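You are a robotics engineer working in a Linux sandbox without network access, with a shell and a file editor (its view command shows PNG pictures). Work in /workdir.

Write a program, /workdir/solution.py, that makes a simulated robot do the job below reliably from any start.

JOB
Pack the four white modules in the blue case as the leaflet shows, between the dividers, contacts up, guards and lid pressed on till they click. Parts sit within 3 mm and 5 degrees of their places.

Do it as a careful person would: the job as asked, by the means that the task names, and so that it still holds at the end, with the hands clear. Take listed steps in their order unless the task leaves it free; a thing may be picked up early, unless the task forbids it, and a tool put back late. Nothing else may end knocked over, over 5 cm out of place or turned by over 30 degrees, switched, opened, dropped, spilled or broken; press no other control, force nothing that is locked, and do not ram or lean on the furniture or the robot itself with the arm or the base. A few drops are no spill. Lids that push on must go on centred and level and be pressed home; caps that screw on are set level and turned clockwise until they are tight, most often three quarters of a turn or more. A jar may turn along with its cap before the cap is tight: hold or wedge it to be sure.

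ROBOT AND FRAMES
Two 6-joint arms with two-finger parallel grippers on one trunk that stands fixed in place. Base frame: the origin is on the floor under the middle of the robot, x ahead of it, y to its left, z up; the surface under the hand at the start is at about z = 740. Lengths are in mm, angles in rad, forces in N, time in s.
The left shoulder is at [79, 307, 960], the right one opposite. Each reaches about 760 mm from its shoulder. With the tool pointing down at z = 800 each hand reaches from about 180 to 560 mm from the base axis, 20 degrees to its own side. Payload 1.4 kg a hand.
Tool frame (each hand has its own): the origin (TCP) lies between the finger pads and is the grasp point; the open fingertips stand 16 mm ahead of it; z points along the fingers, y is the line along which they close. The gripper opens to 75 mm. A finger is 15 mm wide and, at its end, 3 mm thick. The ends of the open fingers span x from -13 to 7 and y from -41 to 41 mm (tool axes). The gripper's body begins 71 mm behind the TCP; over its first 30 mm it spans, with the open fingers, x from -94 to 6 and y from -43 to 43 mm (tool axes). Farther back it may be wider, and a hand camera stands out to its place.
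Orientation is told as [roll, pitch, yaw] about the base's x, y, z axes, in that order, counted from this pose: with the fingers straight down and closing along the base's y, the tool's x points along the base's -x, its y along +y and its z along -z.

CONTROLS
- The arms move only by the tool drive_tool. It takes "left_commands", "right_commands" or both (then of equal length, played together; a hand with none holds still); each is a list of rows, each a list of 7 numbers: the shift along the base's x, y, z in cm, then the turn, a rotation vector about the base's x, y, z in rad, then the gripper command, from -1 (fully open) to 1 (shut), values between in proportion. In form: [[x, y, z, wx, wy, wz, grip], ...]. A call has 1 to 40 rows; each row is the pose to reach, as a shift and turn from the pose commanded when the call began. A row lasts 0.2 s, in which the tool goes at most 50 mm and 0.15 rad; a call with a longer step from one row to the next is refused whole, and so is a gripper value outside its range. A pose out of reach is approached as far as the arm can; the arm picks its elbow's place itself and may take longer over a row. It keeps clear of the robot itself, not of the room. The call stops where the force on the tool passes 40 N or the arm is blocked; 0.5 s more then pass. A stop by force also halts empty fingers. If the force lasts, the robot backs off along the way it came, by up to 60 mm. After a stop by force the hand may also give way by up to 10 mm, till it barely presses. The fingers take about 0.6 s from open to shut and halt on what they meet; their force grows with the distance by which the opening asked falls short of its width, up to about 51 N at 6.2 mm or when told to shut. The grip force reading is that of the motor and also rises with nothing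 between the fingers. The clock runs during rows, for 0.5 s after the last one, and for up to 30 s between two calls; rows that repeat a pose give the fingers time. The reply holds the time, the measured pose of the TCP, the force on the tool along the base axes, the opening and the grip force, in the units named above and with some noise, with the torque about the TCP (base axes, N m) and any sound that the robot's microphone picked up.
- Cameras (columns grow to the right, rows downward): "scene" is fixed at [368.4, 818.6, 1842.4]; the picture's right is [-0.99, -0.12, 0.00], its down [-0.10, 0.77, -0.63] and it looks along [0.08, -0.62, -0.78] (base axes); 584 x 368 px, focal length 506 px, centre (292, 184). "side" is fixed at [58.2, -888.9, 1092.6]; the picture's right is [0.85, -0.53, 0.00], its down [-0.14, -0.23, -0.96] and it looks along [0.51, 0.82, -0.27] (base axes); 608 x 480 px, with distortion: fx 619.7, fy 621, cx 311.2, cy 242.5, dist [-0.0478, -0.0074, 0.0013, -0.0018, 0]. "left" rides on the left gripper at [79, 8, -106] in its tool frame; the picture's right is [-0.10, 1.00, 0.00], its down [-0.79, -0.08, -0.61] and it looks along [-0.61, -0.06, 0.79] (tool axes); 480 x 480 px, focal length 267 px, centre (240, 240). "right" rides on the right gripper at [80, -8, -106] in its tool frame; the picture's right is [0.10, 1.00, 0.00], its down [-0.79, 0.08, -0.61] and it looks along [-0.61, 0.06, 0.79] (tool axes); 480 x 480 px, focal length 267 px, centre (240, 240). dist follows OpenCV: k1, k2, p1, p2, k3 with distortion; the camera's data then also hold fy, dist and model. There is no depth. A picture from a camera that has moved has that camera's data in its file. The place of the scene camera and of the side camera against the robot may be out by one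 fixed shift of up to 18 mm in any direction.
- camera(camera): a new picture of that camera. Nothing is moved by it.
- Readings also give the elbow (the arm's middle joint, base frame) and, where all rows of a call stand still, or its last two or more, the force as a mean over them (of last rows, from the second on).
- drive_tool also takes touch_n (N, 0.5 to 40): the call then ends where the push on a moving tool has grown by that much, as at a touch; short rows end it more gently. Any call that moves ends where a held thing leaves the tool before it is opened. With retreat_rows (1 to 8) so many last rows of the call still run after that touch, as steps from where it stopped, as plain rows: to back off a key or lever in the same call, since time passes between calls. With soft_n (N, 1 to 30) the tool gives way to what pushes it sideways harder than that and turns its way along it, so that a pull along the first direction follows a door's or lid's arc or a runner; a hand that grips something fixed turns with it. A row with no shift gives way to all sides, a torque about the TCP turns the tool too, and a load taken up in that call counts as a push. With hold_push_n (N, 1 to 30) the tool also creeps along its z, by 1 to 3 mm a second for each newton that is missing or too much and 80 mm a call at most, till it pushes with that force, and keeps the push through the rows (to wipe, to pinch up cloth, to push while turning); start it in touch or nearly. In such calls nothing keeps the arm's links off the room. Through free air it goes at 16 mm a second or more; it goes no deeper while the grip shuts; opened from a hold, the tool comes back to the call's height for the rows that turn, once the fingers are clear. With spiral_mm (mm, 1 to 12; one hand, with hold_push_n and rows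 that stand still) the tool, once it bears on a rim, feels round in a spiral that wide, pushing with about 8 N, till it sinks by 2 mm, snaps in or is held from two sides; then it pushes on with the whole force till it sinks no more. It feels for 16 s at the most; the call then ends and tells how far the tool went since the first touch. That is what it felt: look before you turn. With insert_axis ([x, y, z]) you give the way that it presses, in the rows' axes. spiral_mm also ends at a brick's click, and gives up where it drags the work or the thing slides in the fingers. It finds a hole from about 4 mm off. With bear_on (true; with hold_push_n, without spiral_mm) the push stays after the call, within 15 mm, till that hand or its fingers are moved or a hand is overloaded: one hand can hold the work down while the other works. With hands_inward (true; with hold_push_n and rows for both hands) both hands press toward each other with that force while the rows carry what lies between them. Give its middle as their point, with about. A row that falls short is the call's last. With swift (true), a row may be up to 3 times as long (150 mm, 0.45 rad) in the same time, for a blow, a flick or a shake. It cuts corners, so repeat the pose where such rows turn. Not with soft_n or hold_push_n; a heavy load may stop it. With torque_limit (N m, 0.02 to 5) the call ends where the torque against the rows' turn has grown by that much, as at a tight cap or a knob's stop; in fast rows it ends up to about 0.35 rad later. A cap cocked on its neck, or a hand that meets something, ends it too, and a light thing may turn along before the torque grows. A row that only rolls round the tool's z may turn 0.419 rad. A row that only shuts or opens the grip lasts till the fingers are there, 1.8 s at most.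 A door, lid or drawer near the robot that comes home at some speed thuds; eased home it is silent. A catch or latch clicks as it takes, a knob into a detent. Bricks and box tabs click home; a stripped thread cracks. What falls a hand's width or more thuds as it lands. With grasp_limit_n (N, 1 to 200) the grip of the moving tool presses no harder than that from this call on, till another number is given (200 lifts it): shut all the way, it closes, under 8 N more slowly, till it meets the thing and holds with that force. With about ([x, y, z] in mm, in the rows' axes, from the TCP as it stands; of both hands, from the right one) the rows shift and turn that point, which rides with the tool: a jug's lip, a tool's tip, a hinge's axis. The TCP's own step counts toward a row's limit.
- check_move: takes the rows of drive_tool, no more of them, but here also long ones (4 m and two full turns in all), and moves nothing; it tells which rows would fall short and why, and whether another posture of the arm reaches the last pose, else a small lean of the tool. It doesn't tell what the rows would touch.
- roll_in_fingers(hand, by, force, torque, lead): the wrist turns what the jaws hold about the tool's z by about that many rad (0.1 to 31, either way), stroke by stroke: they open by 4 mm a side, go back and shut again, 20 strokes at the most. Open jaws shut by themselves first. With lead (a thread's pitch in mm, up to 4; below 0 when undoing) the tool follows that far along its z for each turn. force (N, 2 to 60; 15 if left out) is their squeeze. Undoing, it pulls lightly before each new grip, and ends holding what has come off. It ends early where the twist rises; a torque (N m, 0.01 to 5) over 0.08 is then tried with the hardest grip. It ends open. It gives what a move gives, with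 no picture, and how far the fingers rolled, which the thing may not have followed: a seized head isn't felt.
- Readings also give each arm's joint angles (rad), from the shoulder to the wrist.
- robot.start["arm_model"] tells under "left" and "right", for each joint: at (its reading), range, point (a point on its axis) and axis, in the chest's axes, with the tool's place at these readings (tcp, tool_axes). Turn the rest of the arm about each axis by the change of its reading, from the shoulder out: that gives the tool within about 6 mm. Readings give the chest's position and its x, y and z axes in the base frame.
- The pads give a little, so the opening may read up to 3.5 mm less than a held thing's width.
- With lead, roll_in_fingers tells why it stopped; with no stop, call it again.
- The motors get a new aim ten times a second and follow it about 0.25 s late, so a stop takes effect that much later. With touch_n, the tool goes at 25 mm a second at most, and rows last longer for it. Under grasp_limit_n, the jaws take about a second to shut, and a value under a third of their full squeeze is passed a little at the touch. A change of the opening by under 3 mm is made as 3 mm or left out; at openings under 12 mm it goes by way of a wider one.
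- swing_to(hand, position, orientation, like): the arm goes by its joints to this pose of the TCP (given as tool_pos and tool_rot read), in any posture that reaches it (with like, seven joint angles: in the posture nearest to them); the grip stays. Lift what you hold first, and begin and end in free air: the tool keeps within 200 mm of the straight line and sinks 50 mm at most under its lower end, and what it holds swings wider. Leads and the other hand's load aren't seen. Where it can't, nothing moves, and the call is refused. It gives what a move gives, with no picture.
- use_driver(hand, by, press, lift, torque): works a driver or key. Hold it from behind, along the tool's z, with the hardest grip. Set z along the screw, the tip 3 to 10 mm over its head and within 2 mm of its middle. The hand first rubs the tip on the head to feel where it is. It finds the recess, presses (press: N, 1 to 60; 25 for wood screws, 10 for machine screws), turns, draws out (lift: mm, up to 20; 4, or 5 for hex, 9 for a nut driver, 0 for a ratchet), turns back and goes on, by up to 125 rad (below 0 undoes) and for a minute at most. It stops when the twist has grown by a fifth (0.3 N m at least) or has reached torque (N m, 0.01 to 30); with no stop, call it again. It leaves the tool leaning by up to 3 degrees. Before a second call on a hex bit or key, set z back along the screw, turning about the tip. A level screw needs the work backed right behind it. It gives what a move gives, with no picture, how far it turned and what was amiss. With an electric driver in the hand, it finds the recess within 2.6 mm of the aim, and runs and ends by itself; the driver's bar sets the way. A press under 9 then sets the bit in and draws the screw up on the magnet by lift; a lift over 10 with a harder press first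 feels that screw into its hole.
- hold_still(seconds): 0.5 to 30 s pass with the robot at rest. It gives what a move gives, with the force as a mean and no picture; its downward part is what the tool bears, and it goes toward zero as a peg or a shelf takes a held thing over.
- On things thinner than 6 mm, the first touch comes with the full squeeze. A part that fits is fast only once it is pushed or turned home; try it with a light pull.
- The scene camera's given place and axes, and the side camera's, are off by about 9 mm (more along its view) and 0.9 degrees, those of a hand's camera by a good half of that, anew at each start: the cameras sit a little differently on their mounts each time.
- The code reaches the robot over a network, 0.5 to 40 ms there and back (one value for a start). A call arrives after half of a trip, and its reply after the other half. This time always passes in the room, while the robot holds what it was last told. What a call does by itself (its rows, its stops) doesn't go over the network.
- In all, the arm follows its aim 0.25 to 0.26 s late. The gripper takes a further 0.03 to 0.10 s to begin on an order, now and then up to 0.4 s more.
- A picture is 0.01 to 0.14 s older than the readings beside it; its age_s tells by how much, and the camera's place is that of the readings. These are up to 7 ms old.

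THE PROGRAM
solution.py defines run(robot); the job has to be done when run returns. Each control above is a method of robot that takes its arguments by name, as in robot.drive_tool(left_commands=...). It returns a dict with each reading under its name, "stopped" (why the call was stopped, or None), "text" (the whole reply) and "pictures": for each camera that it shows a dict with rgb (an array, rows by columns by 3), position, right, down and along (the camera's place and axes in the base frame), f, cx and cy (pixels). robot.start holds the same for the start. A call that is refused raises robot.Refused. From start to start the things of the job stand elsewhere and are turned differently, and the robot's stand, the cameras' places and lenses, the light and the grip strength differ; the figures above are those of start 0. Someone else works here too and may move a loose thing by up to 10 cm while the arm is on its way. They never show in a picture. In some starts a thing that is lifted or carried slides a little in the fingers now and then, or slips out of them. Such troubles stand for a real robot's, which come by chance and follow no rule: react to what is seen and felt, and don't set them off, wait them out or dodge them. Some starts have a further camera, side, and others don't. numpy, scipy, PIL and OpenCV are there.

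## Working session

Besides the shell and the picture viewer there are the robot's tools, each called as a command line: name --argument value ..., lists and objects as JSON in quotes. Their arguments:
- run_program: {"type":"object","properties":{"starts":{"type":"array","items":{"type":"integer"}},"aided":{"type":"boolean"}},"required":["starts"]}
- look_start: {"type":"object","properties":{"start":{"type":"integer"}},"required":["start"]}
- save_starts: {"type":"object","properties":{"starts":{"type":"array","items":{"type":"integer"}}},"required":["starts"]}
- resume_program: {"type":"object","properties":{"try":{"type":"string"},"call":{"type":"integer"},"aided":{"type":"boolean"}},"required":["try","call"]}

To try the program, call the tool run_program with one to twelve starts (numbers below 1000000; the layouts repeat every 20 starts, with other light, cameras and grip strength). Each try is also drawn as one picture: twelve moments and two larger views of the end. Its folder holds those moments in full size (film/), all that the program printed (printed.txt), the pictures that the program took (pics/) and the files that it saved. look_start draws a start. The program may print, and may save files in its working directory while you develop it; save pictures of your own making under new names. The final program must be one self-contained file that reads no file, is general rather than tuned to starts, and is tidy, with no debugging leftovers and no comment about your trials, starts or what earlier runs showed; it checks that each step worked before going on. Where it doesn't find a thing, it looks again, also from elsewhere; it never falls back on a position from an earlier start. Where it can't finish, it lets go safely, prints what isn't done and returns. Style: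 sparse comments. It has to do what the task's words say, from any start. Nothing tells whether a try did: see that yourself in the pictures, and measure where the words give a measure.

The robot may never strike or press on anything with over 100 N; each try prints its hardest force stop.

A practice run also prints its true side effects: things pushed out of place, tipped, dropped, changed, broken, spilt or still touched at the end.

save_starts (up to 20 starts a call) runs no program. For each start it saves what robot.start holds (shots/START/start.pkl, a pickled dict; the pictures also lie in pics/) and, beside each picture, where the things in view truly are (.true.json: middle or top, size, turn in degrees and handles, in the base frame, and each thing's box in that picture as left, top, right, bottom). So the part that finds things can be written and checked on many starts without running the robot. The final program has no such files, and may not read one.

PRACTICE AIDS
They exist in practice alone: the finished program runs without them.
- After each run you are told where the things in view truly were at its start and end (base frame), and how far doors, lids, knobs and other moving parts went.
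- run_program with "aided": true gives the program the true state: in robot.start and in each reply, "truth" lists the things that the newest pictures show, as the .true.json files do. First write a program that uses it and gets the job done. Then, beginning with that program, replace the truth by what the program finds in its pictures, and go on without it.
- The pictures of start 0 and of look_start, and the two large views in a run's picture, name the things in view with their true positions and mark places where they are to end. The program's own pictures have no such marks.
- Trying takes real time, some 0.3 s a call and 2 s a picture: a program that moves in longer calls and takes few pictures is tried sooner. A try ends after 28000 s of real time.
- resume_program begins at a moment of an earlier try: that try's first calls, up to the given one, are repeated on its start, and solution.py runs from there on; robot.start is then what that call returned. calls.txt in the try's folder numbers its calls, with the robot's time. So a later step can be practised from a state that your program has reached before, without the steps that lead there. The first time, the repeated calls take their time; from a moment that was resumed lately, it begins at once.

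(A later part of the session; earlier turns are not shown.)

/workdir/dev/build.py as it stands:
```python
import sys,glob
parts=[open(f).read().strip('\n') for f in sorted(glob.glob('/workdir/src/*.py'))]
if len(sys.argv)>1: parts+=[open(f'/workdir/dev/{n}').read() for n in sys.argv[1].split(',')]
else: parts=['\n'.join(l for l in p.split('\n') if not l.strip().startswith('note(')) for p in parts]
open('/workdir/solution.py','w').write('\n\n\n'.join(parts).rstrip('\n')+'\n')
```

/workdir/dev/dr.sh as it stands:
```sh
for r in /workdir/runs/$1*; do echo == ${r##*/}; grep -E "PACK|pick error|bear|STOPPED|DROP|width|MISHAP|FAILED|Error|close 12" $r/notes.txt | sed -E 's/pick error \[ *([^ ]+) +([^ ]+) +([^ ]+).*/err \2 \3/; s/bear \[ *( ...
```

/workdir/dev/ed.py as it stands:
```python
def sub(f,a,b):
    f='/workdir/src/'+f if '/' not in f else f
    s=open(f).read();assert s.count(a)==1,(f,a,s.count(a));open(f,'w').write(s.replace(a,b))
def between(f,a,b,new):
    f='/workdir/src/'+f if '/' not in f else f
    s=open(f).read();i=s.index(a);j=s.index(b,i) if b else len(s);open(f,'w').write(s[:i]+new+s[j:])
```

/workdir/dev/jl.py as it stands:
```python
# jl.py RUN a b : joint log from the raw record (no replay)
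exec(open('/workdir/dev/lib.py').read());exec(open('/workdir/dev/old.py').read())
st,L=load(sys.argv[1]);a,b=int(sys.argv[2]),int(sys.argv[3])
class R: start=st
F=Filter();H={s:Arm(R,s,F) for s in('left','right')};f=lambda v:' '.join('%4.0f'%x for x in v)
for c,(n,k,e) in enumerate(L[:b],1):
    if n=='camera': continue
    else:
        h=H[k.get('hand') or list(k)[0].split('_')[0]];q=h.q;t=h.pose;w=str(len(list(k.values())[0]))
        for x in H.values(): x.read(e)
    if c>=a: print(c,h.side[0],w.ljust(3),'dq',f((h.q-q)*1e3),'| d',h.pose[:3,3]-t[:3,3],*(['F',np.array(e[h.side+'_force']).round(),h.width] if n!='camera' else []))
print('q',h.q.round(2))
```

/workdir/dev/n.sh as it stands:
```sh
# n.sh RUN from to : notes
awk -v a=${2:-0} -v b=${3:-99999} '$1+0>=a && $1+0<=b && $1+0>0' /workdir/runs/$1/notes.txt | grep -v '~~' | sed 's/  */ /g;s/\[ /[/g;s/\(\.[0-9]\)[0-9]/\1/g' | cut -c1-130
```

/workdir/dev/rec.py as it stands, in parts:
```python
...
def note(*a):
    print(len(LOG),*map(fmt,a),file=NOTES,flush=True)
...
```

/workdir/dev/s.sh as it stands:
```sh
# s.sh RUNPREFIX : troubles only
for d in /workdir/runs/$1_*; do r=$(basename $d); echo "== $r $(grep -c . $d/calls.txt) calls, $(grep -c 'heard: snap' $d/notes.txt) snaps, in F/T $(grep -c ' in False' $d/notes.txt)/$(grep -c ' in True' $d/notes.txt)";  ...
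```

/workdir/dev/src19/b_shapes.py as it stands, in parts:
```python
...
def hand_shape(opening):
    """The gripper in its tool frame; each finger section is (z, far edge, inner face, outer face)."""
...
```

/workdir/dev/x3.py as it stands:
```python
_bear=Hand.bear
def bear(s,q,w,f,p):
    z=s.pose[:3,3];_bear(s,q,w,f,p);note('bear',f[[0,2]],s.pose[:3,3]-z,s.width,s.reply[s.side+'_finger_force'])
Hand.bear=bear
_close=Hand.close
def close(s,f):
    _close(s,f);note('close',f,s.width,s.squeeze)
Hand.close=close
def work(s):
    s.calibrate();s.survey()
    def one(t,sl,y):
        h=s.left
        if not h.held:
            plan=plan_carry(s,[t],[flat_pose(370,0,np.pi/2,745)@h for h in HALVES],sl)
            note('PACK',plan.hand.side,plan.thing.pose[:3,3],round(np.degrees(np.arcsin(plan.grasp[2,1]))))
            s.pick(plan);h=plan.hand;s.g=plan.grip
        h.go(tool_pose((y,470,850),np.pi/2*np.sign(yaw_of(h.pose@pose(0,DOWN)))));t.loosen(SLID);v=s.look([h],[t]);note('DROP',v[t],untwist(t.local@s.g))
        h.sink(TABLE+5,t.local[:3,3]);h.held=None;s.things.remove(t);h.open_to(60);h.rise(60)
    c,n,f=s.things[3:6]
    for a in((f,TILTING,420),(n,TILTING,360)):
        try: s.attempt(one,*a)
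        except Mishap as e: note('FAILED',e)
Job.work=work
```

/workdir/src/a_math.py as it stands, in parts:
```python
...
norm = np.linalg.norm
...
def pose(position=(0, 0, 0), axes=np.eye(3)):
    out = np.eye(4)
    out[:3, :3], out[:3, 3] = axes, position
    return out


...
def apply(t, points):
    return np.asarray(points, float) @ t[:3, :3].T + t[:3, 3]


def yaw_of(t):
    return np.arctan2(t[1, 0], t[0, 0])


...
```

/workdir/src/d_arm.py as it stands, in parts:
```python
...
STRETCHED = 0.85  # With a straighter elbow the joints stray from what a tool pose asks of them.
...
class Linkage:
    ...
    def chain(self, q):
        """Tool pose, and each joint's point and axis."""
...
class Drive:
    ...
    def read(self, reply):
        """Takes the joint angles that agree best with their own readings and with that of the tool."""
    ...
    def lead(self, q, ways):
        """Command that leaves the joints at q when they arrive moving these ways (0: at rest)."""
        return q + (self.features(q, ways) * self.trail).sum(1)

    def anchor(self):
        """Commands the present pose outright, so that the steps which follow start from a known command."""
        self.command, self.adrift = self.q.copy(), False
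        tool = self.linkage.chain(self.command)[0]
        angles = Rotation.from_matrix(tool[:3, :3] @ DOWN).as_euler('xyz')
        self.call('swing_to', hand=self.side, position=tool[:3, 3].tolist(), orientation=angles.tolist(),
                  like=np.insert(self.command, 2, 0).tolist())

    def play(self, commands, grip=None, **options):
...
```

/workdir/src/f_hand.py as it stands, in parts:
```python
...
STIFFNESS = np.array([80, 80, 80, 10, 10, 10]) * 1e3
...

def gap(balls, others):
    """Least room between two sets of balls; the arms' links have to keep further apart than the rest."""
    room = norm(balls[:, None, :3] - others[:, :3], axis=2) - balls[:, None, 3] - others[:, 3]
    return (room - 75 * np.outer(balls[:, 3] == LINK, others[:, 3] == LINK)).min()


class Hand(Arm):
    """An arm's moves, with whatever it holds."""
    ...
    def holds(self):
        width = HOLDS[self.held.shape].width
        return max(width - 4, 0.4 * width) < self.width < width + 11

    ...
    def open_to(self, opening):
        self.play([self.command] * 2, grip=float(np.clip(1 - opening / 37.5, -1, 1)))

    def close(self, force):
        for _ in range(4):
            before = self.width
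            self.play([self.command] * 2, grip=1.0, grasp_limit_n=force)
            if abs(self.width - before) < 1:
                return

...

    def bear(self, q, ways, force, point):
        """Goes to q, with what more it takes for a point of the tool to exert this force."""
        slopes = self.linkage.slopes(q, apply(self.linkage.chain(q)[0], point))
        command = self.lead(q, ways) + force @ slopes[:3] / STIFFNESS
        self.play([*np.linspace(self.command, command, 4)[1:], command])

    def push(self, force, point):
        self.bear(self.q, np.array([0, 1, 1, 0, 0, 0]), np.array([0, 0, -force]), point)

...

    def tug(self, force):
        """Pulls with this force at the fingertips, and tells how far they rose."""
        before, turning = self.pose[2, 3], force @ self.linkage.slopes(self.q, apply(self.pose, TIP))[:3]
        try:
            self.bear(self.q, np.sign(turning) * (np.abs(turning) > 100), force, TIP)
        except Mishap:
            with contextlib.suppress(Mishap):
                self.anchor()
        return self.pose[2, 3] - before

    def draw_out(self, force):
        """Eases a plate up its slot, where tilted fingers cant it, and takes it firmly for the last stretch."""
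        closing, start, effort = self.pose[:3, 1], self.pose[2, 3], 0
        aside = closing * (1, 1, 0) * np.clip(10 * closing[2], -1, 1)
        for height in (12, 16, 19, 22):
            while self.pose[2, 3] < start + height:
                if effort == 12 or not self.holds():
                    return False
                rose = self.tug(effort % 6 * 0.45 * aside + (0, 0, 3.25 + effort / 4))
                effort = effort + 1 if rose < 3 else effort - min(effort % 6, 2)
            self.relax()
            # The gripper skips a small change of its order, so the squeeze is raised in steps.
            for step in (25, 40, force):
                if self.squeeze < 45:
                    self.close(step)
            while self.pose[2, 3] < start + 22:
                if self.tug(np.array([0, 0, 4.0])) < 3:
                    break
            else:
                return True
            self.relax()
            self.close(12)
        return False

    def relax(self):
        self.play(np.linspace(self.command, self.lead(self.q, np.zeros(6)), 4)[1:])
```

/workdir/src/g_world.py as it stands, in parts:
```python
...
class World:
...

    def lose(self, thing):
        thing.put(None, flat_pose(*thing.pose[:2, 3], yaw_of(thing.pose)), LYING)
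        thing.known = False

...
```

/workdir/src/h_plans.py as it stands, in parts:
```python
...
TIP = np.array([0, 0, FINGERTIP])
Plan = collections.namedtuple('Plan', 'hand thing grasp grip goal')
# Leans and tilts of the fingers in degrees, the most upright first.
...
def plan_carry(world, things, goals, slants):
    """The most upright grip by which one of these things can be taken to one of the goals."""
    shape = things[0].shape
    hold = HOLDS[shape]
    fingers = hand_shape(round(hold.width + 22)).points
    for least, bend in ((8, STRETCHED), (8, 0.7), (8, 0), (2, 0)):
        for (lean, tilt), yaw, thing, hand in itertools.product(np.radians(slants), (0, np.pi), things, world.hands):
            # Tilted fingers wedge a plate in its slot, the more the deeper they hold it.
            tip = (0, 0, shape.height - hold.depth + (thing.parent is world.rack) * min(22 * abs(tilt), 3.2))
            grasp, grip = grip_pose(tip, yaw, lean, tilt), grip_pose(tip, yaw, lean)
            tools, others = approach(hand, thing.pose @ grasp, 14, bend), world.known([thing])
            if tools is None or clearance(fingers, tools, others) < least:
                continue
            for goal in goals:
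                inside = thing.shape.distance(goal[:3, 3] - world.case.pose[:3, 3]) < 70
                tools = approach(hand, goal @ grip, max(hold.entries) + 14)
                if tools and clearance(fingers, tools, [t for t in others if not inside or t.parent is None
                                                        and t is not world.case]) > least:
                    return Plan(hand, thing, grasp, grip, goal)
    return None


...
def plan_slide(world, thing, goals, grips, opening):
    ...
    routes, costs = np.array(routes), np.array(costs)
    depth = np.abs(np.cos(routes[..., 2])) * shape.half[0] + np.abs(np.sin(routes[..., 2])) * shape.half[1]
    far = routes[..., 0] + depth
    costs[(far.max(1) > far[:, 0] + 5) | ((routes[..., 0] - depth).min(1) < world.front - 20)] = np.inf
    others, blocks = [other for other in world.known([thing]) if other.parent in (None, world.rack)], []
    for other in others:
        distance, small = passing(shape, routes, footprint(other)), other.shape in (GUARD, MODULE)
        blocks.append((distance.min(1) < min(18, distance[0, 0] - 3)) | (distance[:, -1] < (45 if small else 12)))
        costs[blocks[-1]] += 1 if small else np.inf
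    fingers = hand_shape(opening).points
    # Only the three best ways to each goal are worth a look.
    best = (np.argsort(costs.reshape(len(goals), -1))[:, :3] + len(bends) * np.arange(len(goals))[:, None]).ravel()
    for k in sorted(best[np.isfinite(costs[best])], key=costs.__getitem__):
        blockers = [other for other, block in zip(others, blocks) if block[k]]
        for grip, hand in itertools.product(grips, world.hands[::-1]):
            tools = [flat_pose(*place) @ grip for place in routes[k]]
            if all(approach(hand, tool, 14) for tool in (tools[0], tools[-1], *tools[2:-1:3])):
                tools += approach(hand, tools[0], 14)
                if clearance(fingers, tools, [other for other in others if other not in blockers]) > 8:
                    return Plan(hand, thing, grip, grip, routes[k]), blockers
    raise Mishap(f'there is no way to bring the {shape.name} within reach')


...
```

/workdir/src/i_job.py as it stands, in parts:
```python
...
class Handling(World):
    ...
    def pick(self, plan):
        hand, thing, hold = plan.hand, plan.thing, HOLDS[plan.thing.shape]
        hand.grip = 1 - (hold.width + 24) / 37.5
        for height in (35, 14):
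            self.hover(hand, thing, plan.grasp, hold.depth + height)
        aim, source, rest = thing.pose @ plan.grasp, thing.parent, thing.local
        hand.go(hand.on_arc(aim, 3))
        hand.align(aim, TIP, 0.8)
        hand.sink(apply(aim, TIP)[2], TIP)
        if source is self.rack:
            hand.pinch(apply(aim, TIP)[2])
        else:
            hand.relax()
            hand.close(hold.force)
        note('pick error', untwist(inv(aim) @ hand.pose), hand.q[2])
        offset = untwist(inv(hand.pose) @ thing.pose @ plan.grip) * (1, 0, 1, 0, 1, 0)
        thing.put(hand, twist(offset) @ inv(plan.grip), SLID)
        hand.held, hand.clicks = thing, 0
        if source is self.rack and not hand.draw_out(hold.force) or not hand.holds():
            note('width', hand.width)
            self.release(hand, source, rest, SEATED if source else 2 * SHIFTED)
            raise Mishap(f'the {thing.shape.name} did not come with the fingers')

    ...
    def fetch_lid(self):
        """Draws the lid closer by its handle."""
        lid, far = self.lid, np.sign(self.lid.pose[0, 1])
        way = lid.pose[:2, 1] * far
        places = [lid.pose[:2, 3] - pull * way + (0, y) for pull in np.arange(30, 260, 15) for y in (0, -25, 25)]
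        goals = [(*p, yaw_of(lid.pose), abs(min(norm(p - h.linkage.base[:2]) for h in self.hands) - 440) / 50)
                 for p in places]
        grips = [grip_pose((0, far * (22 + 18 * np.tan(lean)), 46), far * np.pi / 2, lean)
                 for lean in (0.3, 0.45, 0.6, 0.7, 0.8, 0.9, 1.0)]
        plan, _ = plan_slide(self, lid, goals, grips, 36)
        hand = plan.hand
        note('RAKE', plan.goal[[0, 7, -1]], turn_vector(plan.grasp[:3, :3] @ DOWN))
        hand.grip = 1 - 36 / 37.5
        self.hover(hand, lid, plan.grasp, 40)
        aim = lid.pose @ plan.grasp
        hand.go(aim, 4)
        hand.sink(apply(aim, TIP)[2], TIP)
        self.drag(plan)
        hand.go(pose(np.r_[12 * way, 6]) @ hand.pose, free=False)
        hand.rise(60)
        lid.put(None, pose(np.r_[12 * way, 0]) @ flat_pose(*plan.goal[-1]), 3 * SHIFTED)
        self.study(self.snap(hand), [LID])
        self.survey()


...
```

View /workdir/view/a.png

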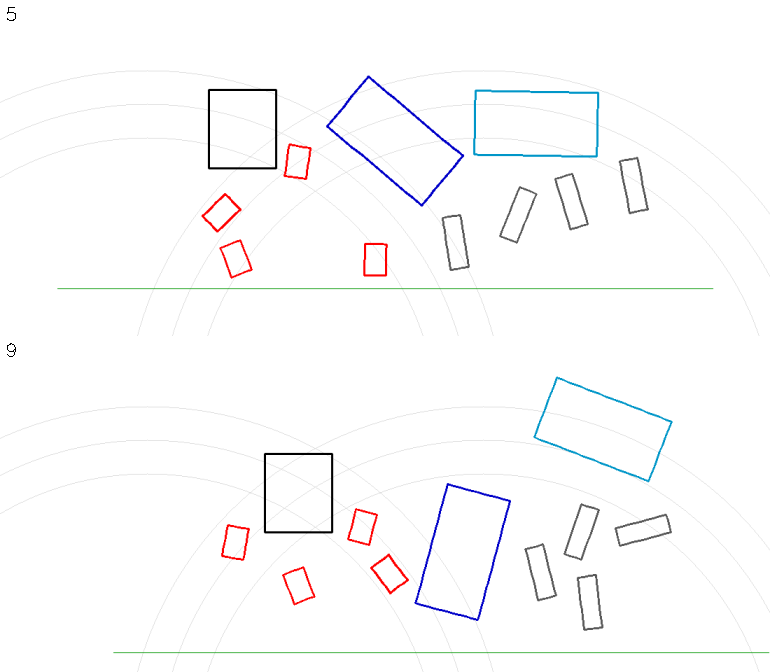

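```bash
cd /workdir && cat > /tmp/e.py <<'EOF'
exec(open('/workdir/dev/ed.py').read())
sub('h_plans.py','''        costs[blocks[-1]] += 1 if small else np.inf
''','''        costs[blocks[-1]] += 1 + max(0, world.remoteness(other.pose[:2, 3]) - 470) / 25 if small else np.inf
''')
sub('g_world.py','''    def lose(self, thing):''','''    def remoteness(self, place):
        return min(norm(place - hand.linkage.base[:2]) for hand in self.hands)

    def lose(self, thing):''')
sub('i_job.py','''        goals = [(*p, yaw_of(lid.pose), abs(min(norm(p - h.linkage.base[:2]) for h in self.hands) - 440) / 50)
                 for p in places]
''','''        goals = [(*place, yaw_of(lid.pose), abs(self.remoteness(place) - 440) / 50) for place in places]
''')
EOF
python3 /tmp/e.py; (python3 dev/fake.py -r $(seq 5 20 200) 425 > /tmp/f1.txt 2>&1 &  python3 dev/fake.py -r $(seq 205 20 400) > /tmp/f2.txt 2>&1; wait); cat /tmp/f1.txt /tmp/f2.txt | cut -c1-100;python3 dev/build.py rec.py
```

```text
5 ok gap 14 aside 3 drag 2 blind 0 6s lL8/20 lL0/12 cL0/2 mR8/0 mR16/0 gL16/0
25 ok gap 16 aside 3 drag 2 blind 0 7s lL0/22 lL8/16 cL0/2 mR16/0 gL8/0 gR16/12
45 ok gap 15 aside 2 drag 2 blind 0 6s lL0/20 lL8/14 mR16/0 gL8/0 gL16/0
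65 ok gap 16 aside 2 drag 2 blind 0 6s lL0/18 lL0/8 mR8/0 mR16/0 gL8/0 gL24/0
85 ok gap 15 aside 4 drag 2 blind 0 7s gL16/0 lL8/22 lL0/16 cL0/6 mR8/0 mR16/0 gL24/0
105 ok gap 16 aside 2 drag 2 blind 0 6s lL0/20 lL0/10 mR8/0 mR16/0 gL16/0
125 ok gap 15 aside 3 drag 2 blind 0 7s lL0/18 lL0/8 mR16/0 gL16/0
145 ok gap 14 aside 4 drag 2 blind 0 7s gL16/0 lL0/22 lL0/12 cL0/2 mR8/0 gL24/4 gL16/0
165 AssertionError(Mishap('there is no way to set a guard aside')) gap 17 aside 3 drag 1 blind 0 6s 
185 ok gap 16 aside 3 drag 2 blind 0 7s lL0/22 lL8/14 cL0/2 mR24/0 gL8/0 gL24/7 gL16/0
425 AssertionError(Mishap('there is no way to set a guard aside')) gap 16 aside 3 drag 1 blind 0 5s 
205 ok gap 15 aside 3 drag 2 blind 0 7s lL0/18 lL0/8 mR8/0 mR16/0 gL16/12 gL16/0
225 ok gap 15 aside 5 drag 2 blind 0 8s gL16/0 lL8/22 lL0/16 cL0/6 mR8/0 mR16/0 gL24/4 gL8/0
245 ok gap 15 aside 2 drag 2 blind 0 6s lL0/20 lL0/10 mR8/0 mR24/0 gL16/0
265 ok gap 16 aside 3 drag 2 blind 0 7s lL0/20 lL0/10 mR16/0 gL8/0 gL16/4 gL16/0
285 ok gap 14 aside 4 drag 2 blind 0 8s gL16/0 lL0/22 lL0/14 cL0/4 mR16/0 gL8/0 gL24/4 gL16/0
305 ok gap 16 aside 2 drag 2 blind 0 6s lL0/22 lL8/16 cL0/2 mR24/0 gL8/0 gL24/0
325 ok gap 16 aside 2 drag 2 blind 0 6s lL0/20 lL0/10 mR16/0 gL8/0 gL16/0
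345 ok gap 16 aside 3 drag 2 blind 0 6s lL0/20 lL0/10 mR16/0 gL8/0 gL16/4 gL16/0
365 ok gap 16 aside 2 drag 2 blind 0 6s lL0/22 lL0/12 cL0/2 mR16/0 gL8/0 gL16/0
385 ok gap 16 aside 2 drag 2 blind 0 5s lL0/22 lL0/12 cL0/2 mR16/0 gL8/0 gL16/0
```

```bash
cd /workdir && cat > /tmp/e.py <<'EOF'
exec(open('/workdir/dev/ed.py').read())
sub('h_plans.py',"'hand thing grasp grip goal'","'hand thing grasp grip opening goal'")
sub('h_plans.py','''    fingers = hand_shape(round(hold.width + 22)).points
    for least, bend in ((8, STRETCHED), (8, 0.7), (8, 0), (2, 0)):
''','''    for play, least, bend in ((24, 7, STRETCHED), (16, 5, 0.7), (12, 3, 0), (10, 0, 0)):
        fingers = hand_shape(round(hold.width + play)).points
''')
sub('h_plans.py','Plan(hand, thing, grasp, grip, goal)','Plan(hand, thing, grasp, grip, hold.width + play, goal)')
sub('h_plans.py','Plan(hand, thing, grip, grip, routes[k])','Plan(hand, thing, grip, grip, opening, routes[k])')
sub('i_job.py','hand.grip = 1 - (hold.width + 24) / 37.5','hand.grip = grip_for(plan.opening)')
sub('i_job.py','hand.grip = 1 - 36 / 37.5','hand.grip = grip_for(plan.opening)')
sub('f_hand.py','grip=float(np.clip(1 - opening / 37.5, -1, 1)))','grip=grip_for(opening))')
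sub('f_hand.py','def gap(balls','''def grip_for(opening):
    return float(np.clip(1 - opening / 37.5, -1, 1))


def gap(balls''')
EOF
python3 /tmp/e.py; (python3 dev/fake.py -r 165 425 145 185 285 25 > /tmp/f1.txt 2>&1 &  python3 dev/fake.py -r 205 225 424 429 431 > /tmp/f2.txt 2>&1; wait); cat /tmp/f1.txt /tmp/f2.txt | cut -c1-100;python3 dev/build.py rec.py
```

```text
165 ok gap 17 aside 2 drag 2 blind 0 6s lL0/22 lL8/16 cL8/6 mR8/0 mR16/0 gL8/0 gL24/0
425 ok gap 16 aside 2 drag 2 blind 0 5s lL0/22 lL8/16 cL0/2 mR24/0 gL8/0 gL24/0
145 ok gap 14 aside 3 drag 2 blind 0 6s gL16/0 lL0/22 lL0/12 cL0/2 mR8/0 gL16/0
185 ok gap 16 aside 2 drag 2 blind 0 5s lL0/22 lL8/14 cL0/2 mR24/0 gL8/0 gL16/0
285 ok gap 14 aside 3 drag 2 blind 0 6s gL16/0 lL0/22 lL0/14 cL0/4 mR16/0 gL8/0 gL16/0
25 ok gap 16 aside 2 drag 2 blind 0 5s lL0/22 lL8/16 cL0/2 mR16/0 gL8/0 gL16/0
205 ok gap 15 aside 2 drag 2 blind 0 6s lL0/18 lL0/8 mR8/0 mR16/0 gL16/0
225 ok gap 15 aside 4 drag 2 blind 0 7s gL16/0 lL8/22 lL0/16 cL0/6 mR8/0 mR16/0 gL24/0
424 ok gap 15 aside 1 drag 2 blind 0 6s lL0/14 lL0/4 mR16/0 mR8/0 gL8/0
429 ok gap 12 aside 2 drag 2 blind 0 6s lL0/22 lL16/13 cL8/0 mR16/0 gL8/0
431 ok gap 13 aside 5 drag 2 blind 0 8s gR8/0 lR16/13 lR16/4 cL8/0 gL8/0 gR16/0
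```

run_program --starts '[151,156,145,149]'

```text
start 151: the program ran to its end; ended at 1150 s after 745 calls; force stops 0; side effects: none; picture: runs/029_start151/film.png
truly, at the start (base frame, mm): transit case middle [465.0, -310.0, 764.0], turned -88.0 degrees; long divider middle [495.0, -20.0, 771.0], turned -90.0 degrees; long divider middle [540.0, -20.0, 771.0], turned -90.0 degrees; cross divider middle [450.0, -20.0, 771.0], turned -90.0 degrees; white module middle [271.0, -339.0, 772.0], turned 32.0 degrees; white module middle [435.0, -534.0, 772.0], turned 10.0 degrees; white module middle [294.0, -576.0, 772.0], turned 7.0 degrees; white module middle [328.0, -657.0, 772.0], turned -13.0 degrees; contact guard middle [341.0, -176.0, 746.0], turned -3.0 degrees; contact guard middle [318.0, -105.0, 746.0], turned 19.0 degrees; contact guard middle [303.0, 21.0, 746.0], turned -8.0 degrees; contact guard middle [304.0, 98.0, 746.0], turned -20.0 degrees; case lid middle [615.0, -581.0, 773.0], turned -111.0 degrees
truly, at the end (base frame, mm): transit case middle [347.0, -27.0, 764.0], turned -91.0 degrees; long divider middle [333.0, -28.0, 767.0], turned -91.0 degrees; long divider middle [361.0, -28.0, 767.0], turned 89.0 degrees; cross divider middle [347.0, -29.0, 767.0], turned 179.0 degrees; white module middle [378.0, -79.0, 776.0], turned 89.0 degrees; white module middle [314.0, 20.0, 776.0], turned 89.0 degrees; white module middle [312.0, -77.0, 776.0], turned 89.0 degrees; white module middle [380.0, 20.0, 776.0], turned 89.0 degrees; contact guard middle [314.0, 20.0, 805.0], turned 89.0 degrees; contact guard middle [312.0, -77.0, 805.0], turned -91.0 degrees; contact guard middle [378.0, -79.0, 805.0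], turned -92.0 degrees; case lid middle [347.0, -27.0, 812.0], turned -91.0 degrees
The case is packed and its lid has clicked.

start 156: the program ran to its end; ended at 306 s after 174 calls; force stops 0; side effects: none; picture: runs/029_start156/film.png
truly, at the start (base frame, mm): transit case middle [532.0, -99.0, 764.0], turned -90.0 degrees; long divider middle [595.0, 180.0, 771.0], turned -90.0 degrees; long divider middle [640.0, 180.0, 771.0], turned -90.0 degrees; cross divider middle [550.0, 180.0, 771.0], turned -90.0 degrees; white module middle [543.0, -248.0, 772.0], turned 3.0 degrees; white module middle [429.0, -293.0, 772.0], turned -8.0 degrees; white module middle [460.0, -396.0, 772.0], turned -6.0 degrees; white module middle [429.0, -485.0, 772.0], turned 124.0 degrees; contact guard middle [387.0, -2.0, 746.0], turned -29.0 degrees; contact guard middle [356.0, 134.0, 746.0], turned -38.0 degrees; contact guard middle [347.0, 209.0, 746.0], turned -2.0 degrees; contact guard middle [461.0, 195.0, 746.0], turned 35.0 degrees; case lid middle [700.0, -373.0, 773.0], turned -94.0 degrees
truly, at the end (base frame, mm): transit case middle [395.0, 2.0, 764.0], turned -88.0 degrees; long divider middle [595.0, 180.0, 771.0], turned -90.0 degrees; long divider middle [677.0, 171.0, 747.0], turned -91.0 degrees; cross divider middle [550.0, 180.0, 771.0], turned -90.0 degrees; white module middle [543.0, -248.0, 772.0], turned 3.0 degrees; white module middle [429.0, -293.0, 772.0], turned -8.0 degrees; white module middle [460.0, -396.0, 772.0], turned -6.0 degrees; white module middle [429.0, -485.0, 772.0], turned 124.0 degrees; contact guard middle [487.0, 361.0, 746.0], turned 8.0 degrees; contact guard middle [367.0,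 337.0, 746.0], turned 7.0 degrees; contact guard middle [347.0, 209.0, 746.0], turned -2.0 degrees; contact guard middle [461.0, 195.0, 746.0], turned 35.0 degrees; case lid middle [700.0, -373.0, 773.0], turned -94.0 degrees
Stopped: a long divider cannot be found. Not packed: 2 x long divider, 1 x cross divider, 4 x module, 4 x guard, 1 x lid

start 145: the program ran to its end; ended at 1018 s after 655 calls; force stops 0; side effects: none; picture: runs/029_start145/film.png
truly, at the start (base frame, mm): transit case middle [573.0, -143.0, 764.0], turned 50.0 degrees; long divider middle [595.0, 130.0, 771.0], turned -90.0 degrees; long divider middle [640.0, 130.0, 771.0], turned -90.0 degrees; cross divider middle [550.0, 130.0, 771.0], turned -90.0 degrees; white module middle [392.0, -251.0, 772.0], turned 9.0 degrees; white module middle [441.0, -363.0, 772.0], turned -22.0 degrees; white module middle [465.0, -458.0, 772.0], turned 17.0 degrees; white module middle [494.0, -569.0, 772.0], turned 11.0 degrees; contact guard middle [361.0, -108.0, 746.0], turned -1.0 degrees; contact guard middle [536.0, 31.0, 746.0], turned -8.0 degrees; contact guard middle [363.0, 141.0, 746.0], turned 21.0 degrees; contact guard middle [445.0, 167.0, 746.0], turned -46.0 degrees; case lid middle [604.0, -395.0, 773.0], turned -91.0 degrees
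truly, at the end (base frame, mm): transit case middle [378.0, -47.0, 764.0], turned 89.0 degrees; long divider middle [392.0, -47.0, 767.0], turned 89.0 degrees; long divider middle [364.0, -46.0, 767.0], turned 89.0 degrees; cross divider middle [378.0, -47.0, 767.0], turned 179.0 degrees; white module middle [346.0, 3.0, 776.0], turned 89.0 degrees; white module middle [411.0, 1.0, 776.0], turned 89.0 degrees; white module middle [343.0, -96.0, 776.0], turned 89.0 degrees; white module middle [410.0, -98.0, 776.0], turned 89.0 degrees; contact guard middle [411.0, 1.0, 805.0], turned 89.0 degrees; contact guard middle [343.0, -96.0, 805.0], turned -91.0 degrees; contact guard middle [346.0, 3.0, 805.0], turned -91.0 degrees; contact guard middle [410.0, -98.0, 805.0], turned -91.0 degrees; case lid middle [378.0, -47.0, 812.0], turned -92.0 degrees
The case is packed and its lid has clicked.

start 149: the program ran to its end; ended at 1130 s after 718 calls; force stops 0; side effects: none; picture: runs/029_start149/film.png
truly, at the start (base frame, mm): transit case middle [439.0, -264.0, 764.0], turned 165.0 degrees; long divider middle [545.0, 30.0, 771.0], turned -90.0 degrees; long divider middle [590.0, 30.0, 771.0], turned -90.0 degrees; cross divider middle [500.0, 30.0, 771.0], turned -90.0 degrees; white module middle [403.0, -403.0, 772.0], turned 14.0 degrees; white module middle [349.0, -491.0, 772.0], turned 7.0 degrees; white module middle [475.0, -476.0, 772.0], turned -19.0 degrees; white module middle [478.0, -586.0, 772.0], turned -75.0 degrees; contact guard middle [484.0, -85.0, 746.0], turned -15.0 degrees; contact guard middle [400.0, -133.0, 746.0], turned 37.0 degrees; contact guard middle [379.0, 29.0, 746.0], turned 21.0 degrees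; contact guard middle [456.0, 142.0, 746.0], turned -10.0 degrees; case lid middle [658.0, -514.0, 773.0], turned -111.0 degrees
truly, at the end (base frame, mm): transit case middle [358.0, 0.0, 764.0], turned 85.0 degrees; long divider middle [344.0, 1.0, 767.0], turned -95.0 degrees; long divider middle [372.0, -2.0, 767.0], turned 85.0 degrees; cross divider middle [358.0, -1.0, 767.0], turned -4.0 degrees; white module middle [385.0, -53.0, 776.0], turned 85.0 degrees; white module middle [319.0, -48.0, 776.0], turned 85.0 degrees; white module middle [394.0, 46.0, 776.0], turned 85.0 degrees; white module middle [329.0, 50.0, 776.0], turned 84.0 degrees; contact guard middle [329.0, 50.0, 805.0], turned 84.0 degrees; contact guard middle [385.0, -53.0, 805.0], turned 85.0 degrees; contact guard middle [319.0, -48.0, 805.0], turned -95.0 degrees; contact guard middle [394.0, 46.0, 805.0], turned -95.0 degrees; case lid middle [358.0, 0.0, 812.0], turned -95.0 degrees
The case is packed and its lid has clicked.
```

```bash
cd /workdir; sh dev/s.sh 029; tail -qn1 runs/029_*/printed.txt; tail -qn1 runs/029_*/notes.txt
```

```text
== 029_start145 655 calls, 5 snaps, in F/T 0/14
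493 MISHAP the guard is not where it was
== 029_start149 718 calls, 5 snaps, in F/T 1/14
336 STOPPED stopped in row 7 (right hand): the held thing left the tool; the commanded pose is now the measured one
336 MISHAP the right arm did not get to its aim
338 DROPPED module [314.8 -506.1 789.9]
639 MISHAP the right arm cannot reach its aim
== 029_start151 745 calls, 5 snaps, in F/T 0/14
== 029_start156 174 calls, 0 snaps, in F/T 0/0
101 STOPPED stopped in row 2 (left hand): the held thing left the tool; the commanded pose is now the measured one
101 MISHAP the left arm did not get to its aim
101 DROPPED long divider [684.3 152.6 789.4]
170 MISHAP a long divider cannot be found
The case is packed and its lid has clicked.
The case is packed and its lid has clicked.
The case is packed and its lid has clicked.
Stopped: a long divider cannot be found. Not packed: 2 x long divider, 1 x cross divider, 4 x module, 4 x guard, 1 x lid
655 real 1285.31 cpu 123.04
718 real 1441.08 cpu 131.67
745 real 1410.45 cpu 122.46
174 real 314.46 cpu 36.38
```

```bash
cd /workdir && sh dev/n.sh 029_start156 70 110; python3 dev/jl.py 029_start156 80 101; sh dev/n.sh 029_start151 440 | grep -E "PACK|pushed|seated|TEXT"
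```

```text
74 pick error [0.2 -0.4 -0.3 0. -0.0 -0. ] 1.1
80 PACK long divider left [643.9 164.0 748.0] [-0. -0.5 3.0]
91 pick error [-0.4 1.3 -0.0 -0. 0. 0. ] 0.9
101 STOPPED stopped in row 2 (left hand): the held thing left the tool; the commanded pose is now the measured one
101 MISHAP the left arm did not get to its aim
101 DROPPED long divider [684.3 152.6 789.4]
81 l 36  dq  281   73 -296 -152   47 1698 | d [ 153.7 -177.9   50.1] F [1. 0. 1.] 26.0
83 l 6   dq    1   33   24  -45   -2    7 | d [  0.4  -0.5 -22.1] F [-1.  1.  1.] 26.0
85 l 6   dq    3   32   25  -49    0   -2 | d [ -1.1  -1.9 -22.6] F [1. 0. 1.] 26.0
86 l 3   dq   -3   -0    3   -7   -0    2 | d [ 0.9 -0.1 -0.3] F [ 1. -2.  0.] 26.0
87 l 3   dq    0    0    0    0    0    0 | d [0. 0. 0.] F [-1.  0.  0.] 26.0
88 l 3   dq    1    0   -0   -5    0    0 | d [ 1.2 -0.2  0.4] F [1. 0. 1.] 26.0
89 l 3   dq    0   -0    0    0    0   -0 | d [-0.  0. -0.] F [0. 0. 0.] 26.0
90 l 2   dq   -1   -1    1    5   -1   -2 | d [-0.8  0.1 -0.1] F [0. 1. 2.] 5.2
91 l 2   dq    0   -0   -0    2    0    0 | d [-0.4  0.1 -0.1] F [-0. -0.  1.] 5.2
92 l 4   dq    0   -0   -3   -0   -2    0 | d [ 0.8 -0.4  1.2] F [ 0.  0. -3.] 5.2
93 l 4   dq   -0    0   -2    0    0    2 | d [ 0.4 -0.1  0.5] F [-4.  1. -5.] 5.2
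94 l 4   dq   -3   -0   -0   -0   -2    0 | d [0.3 1.  0.2] F [-2.  0. -3.] 5.2
95 l 4   dq   -2   -2    2   -2   -5   -0 | d [-0.1  0.2  0.6] F [-1. -0. -4.] 5.2
96 l 4   dq   -0    1   -8    7   -4    0 | d [ 0.6 -0.7  1.8] F [-2.  0. -4.] 5.0
97 l 4   dq   -3    1  -12    7  -12   -0 | d [ 1.5 -0.5  3.6] F [-4.  0. -4.] 5.2
98 l 4   dq   -0   -2    2   -0   -3    0 | d [-0.3 -0.4  0.2] F [-1. -0. -4.] 5.2
99 l 4   dq   -2   -3   -2    0  -11   -0 | d [ 0.5 -1.   2.6] F [-1. -1. -2.] 5.2
100 l 4   dq   -1   -1  -23    3  -14    2 | d [ 4.9 -2.7  8.2] F [-3. -0. -2.] 5.5
101 l 3   dq    0  -21    0  -69   -2    7 | d [17.4 -2.8 19. ] F [0. 0. 0.] 0.0
q [0.1 1.1 0.8 0.8 1.6 1.7]
450 pushed 0 [-1.5 1.6 -0.2 6.1 5.2 -6.6 ]
455 seated True [-1.0 0.1 -0.7 -3.6 -7.3 4.7]
455 PACK module right [449.3 -520.3 739.7] [0. 0. 0.]
494 pushed 0 [-1.7 0.5 0.0 4.4 4.2 -4.4]
499 seated True [-0.9 0.2 -0.0 -5.0 -1.5 -3.0]
499 PACK guard left [347.3 251.3 740.0] [0. -0.1 0. ]
538 TEXT heard: snap
538 pushed 1 [-0.1 -1.8 -1.8 -3.6 2.2 4.8]
543 seated True [0.2 -0.1 1.4 -1.2 4.0 2.7]
543 PACK guard left [470.2 249.5 739.7] [0. 0. 0.]
584 TEXT heard: snap
584 pushed 1 [-0.0 -1.3 -2.3 4.4 6.3 -1.8]
589 seated True [-0.8 -0.1 1.4 0.5 -3.0 0.1]
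589 PACK guard left [252.4 193.5 739.9] [0. 0. 0.]
624 TEXT heard: snap
624 pushed 1 [0.3 -1.3 -1.6 6.5 10.7 -2.2 ]
629 seated True [-0.0 0.0 1.2 -4.0 5.3 1.9]
629 PACK guard right [454.2 -608.9 740.0] [0. -0.1 0. ]
665 TEXT heard: snap
665 pushed 1 [-0.0 1.1 -0.7 5.2 4.4 3.1 ]
670 seated True [-0.1 0.2 1.2 0.3 2.5 -1.6]
680 PACK lid right [473.0 -484.5 739.9] [0. 0. 0.]
736 TEXT heard: snap
736 pushed 1 [0.9 3.8 -0.2 18.2 -5.5 -8.5]
741 seated True [0.2 0.1 1.0 2.3 -2.1 -1.8]
```

View /workdir/runs/029_start151/film.png

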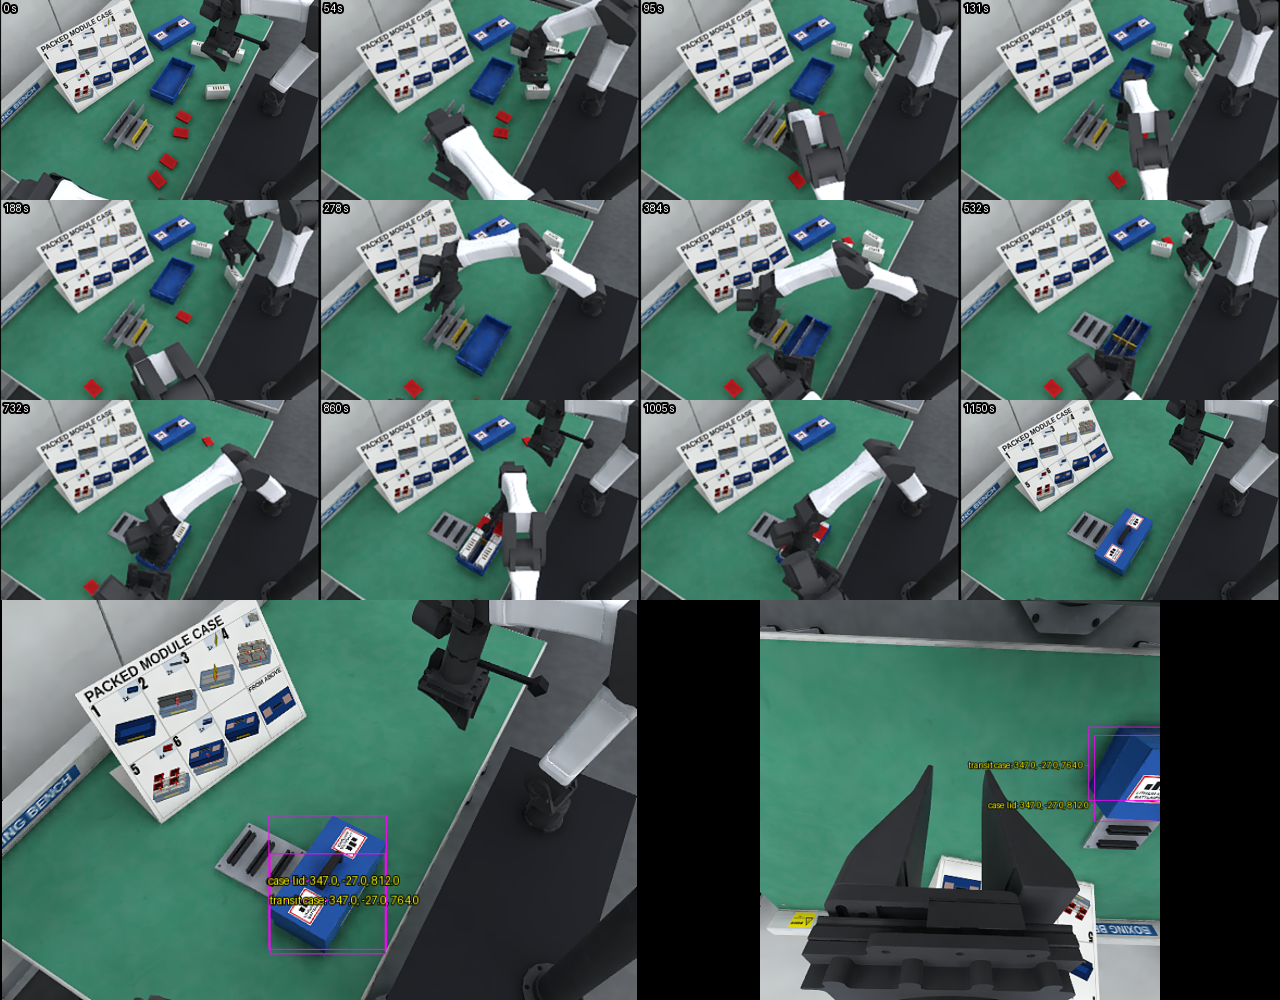

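```bash
cd /workdir && cat > /tmp/e.py <<'EOF'
exec(open('/workdir/dev/ed.py').read())
between('f_hand.py','    def bear(self','    def push(self','''    def strain(self, q, ways, force, point):
        """Command for q, with what more it takes for a point of the tool to exert this force."""
        slopes = self.linkage.slopes(q, apply(self.linkage.chain(q)[0], point))
        return self.lead(q, ways) + force @ slopes[:3] / STIFFNESS

    def bear(self, q, ways, force, point):
        command = self.strain(q, ways, force, point)
        self.play([*np.linspace(self.command, command, 4)[1:], command])

''')
between('f_hand.py','    def tug(self, force):','    def relax(self):','''    def tug(self, force):
        """Pulls briefly with this force at the fingertips, and tells how far they rose."""
        before, turning = self.pose[2, 3], force @ self.linkage.slopes(self.q, apply(self.pose, TIP))[:3]
        full = self.strain(self.q, np.sign(turning) * (np.abs(turning) > 100), force, TIP)
        half = (full + self.lead(self.q, np.zeros(6))) / 2
        try:
            self.play([half, full, full, half])
        except Mishap:
            with contextlib.suppress(Mishap):
                self.anchor()
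        return self.pose[2, 3] - before

    def draw_out(self, force):
        """Eases a plate up its slot. Tilted fingers cant it: a light grip and a little push aside let it slide."""
        closing, start, stalls, push = self.pose[:3, 1], self.pose[2, 3], 0, 0
        aside = 0.4 * closing * (1, 1, 0) * np.clip(10 * closing[2], -1, 1)
        for height in (10, 14, 18, 22):
            while self.pose[2, 3] < start + height:
                if stalls == 24 or not self.holds():
                    return False
                rose = self.tug(push * aside + (0, 0, 3.6 + stalls / 10))
                stalls += rose < 1.2
                push = (push + 1) % 8 if rose < 1.2 else max(0, push - (rose > 3))
            self.relax()
            # The gripper skips a small change of its order, so the squeeze is raised in steps.
            for step in (25, 40, force):
                if self.squeeze < 45:
                    self.close(step)
            while self.pose[2, 3] < start + 22:
                if self.tug(np.array([0, 0, 4.0])) < 2.5:
                    break
            else:
                return True
            self.relax()
            self.close(12)
            push = min(push, 1)
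        return False

''')
s=open('/workdir/dev/x3.py').read()
s='''_tug=Hand.tug
def tug(s,f):
    z=s.pose[:3,3];r=_tug(s,f);note('bear',f[[0,2]],s.pose[:3,3]-z,s.width,s.squeeze);return r
Hand.tug=tug
'''+s[s.index('_close='):]
open('/workdir/dev/x3.py','w').write(s)
EOF
python3 /tmp/e.py; python3 dev/build.py x3.py,rec.py; sed -i 's/; echo; done/| sed -E "s\/ w ([0-9.]+) ([0-9]+)\\\\.[0-9]\/ w\\\\1 \\\\2\/g"; echo; done/' dev/dr.sh; python3 dev/sh.py 029_start151 667 669 -s 1
```

```text
656 left gu16/23
669 right ca40/41 cr25/27 lo18/20 lo27/27 mo14/15 mo9/10 mo19/24 mo39/41 gu11/11 gu17/17 gu78/78 gu76/77 ra42/42
```

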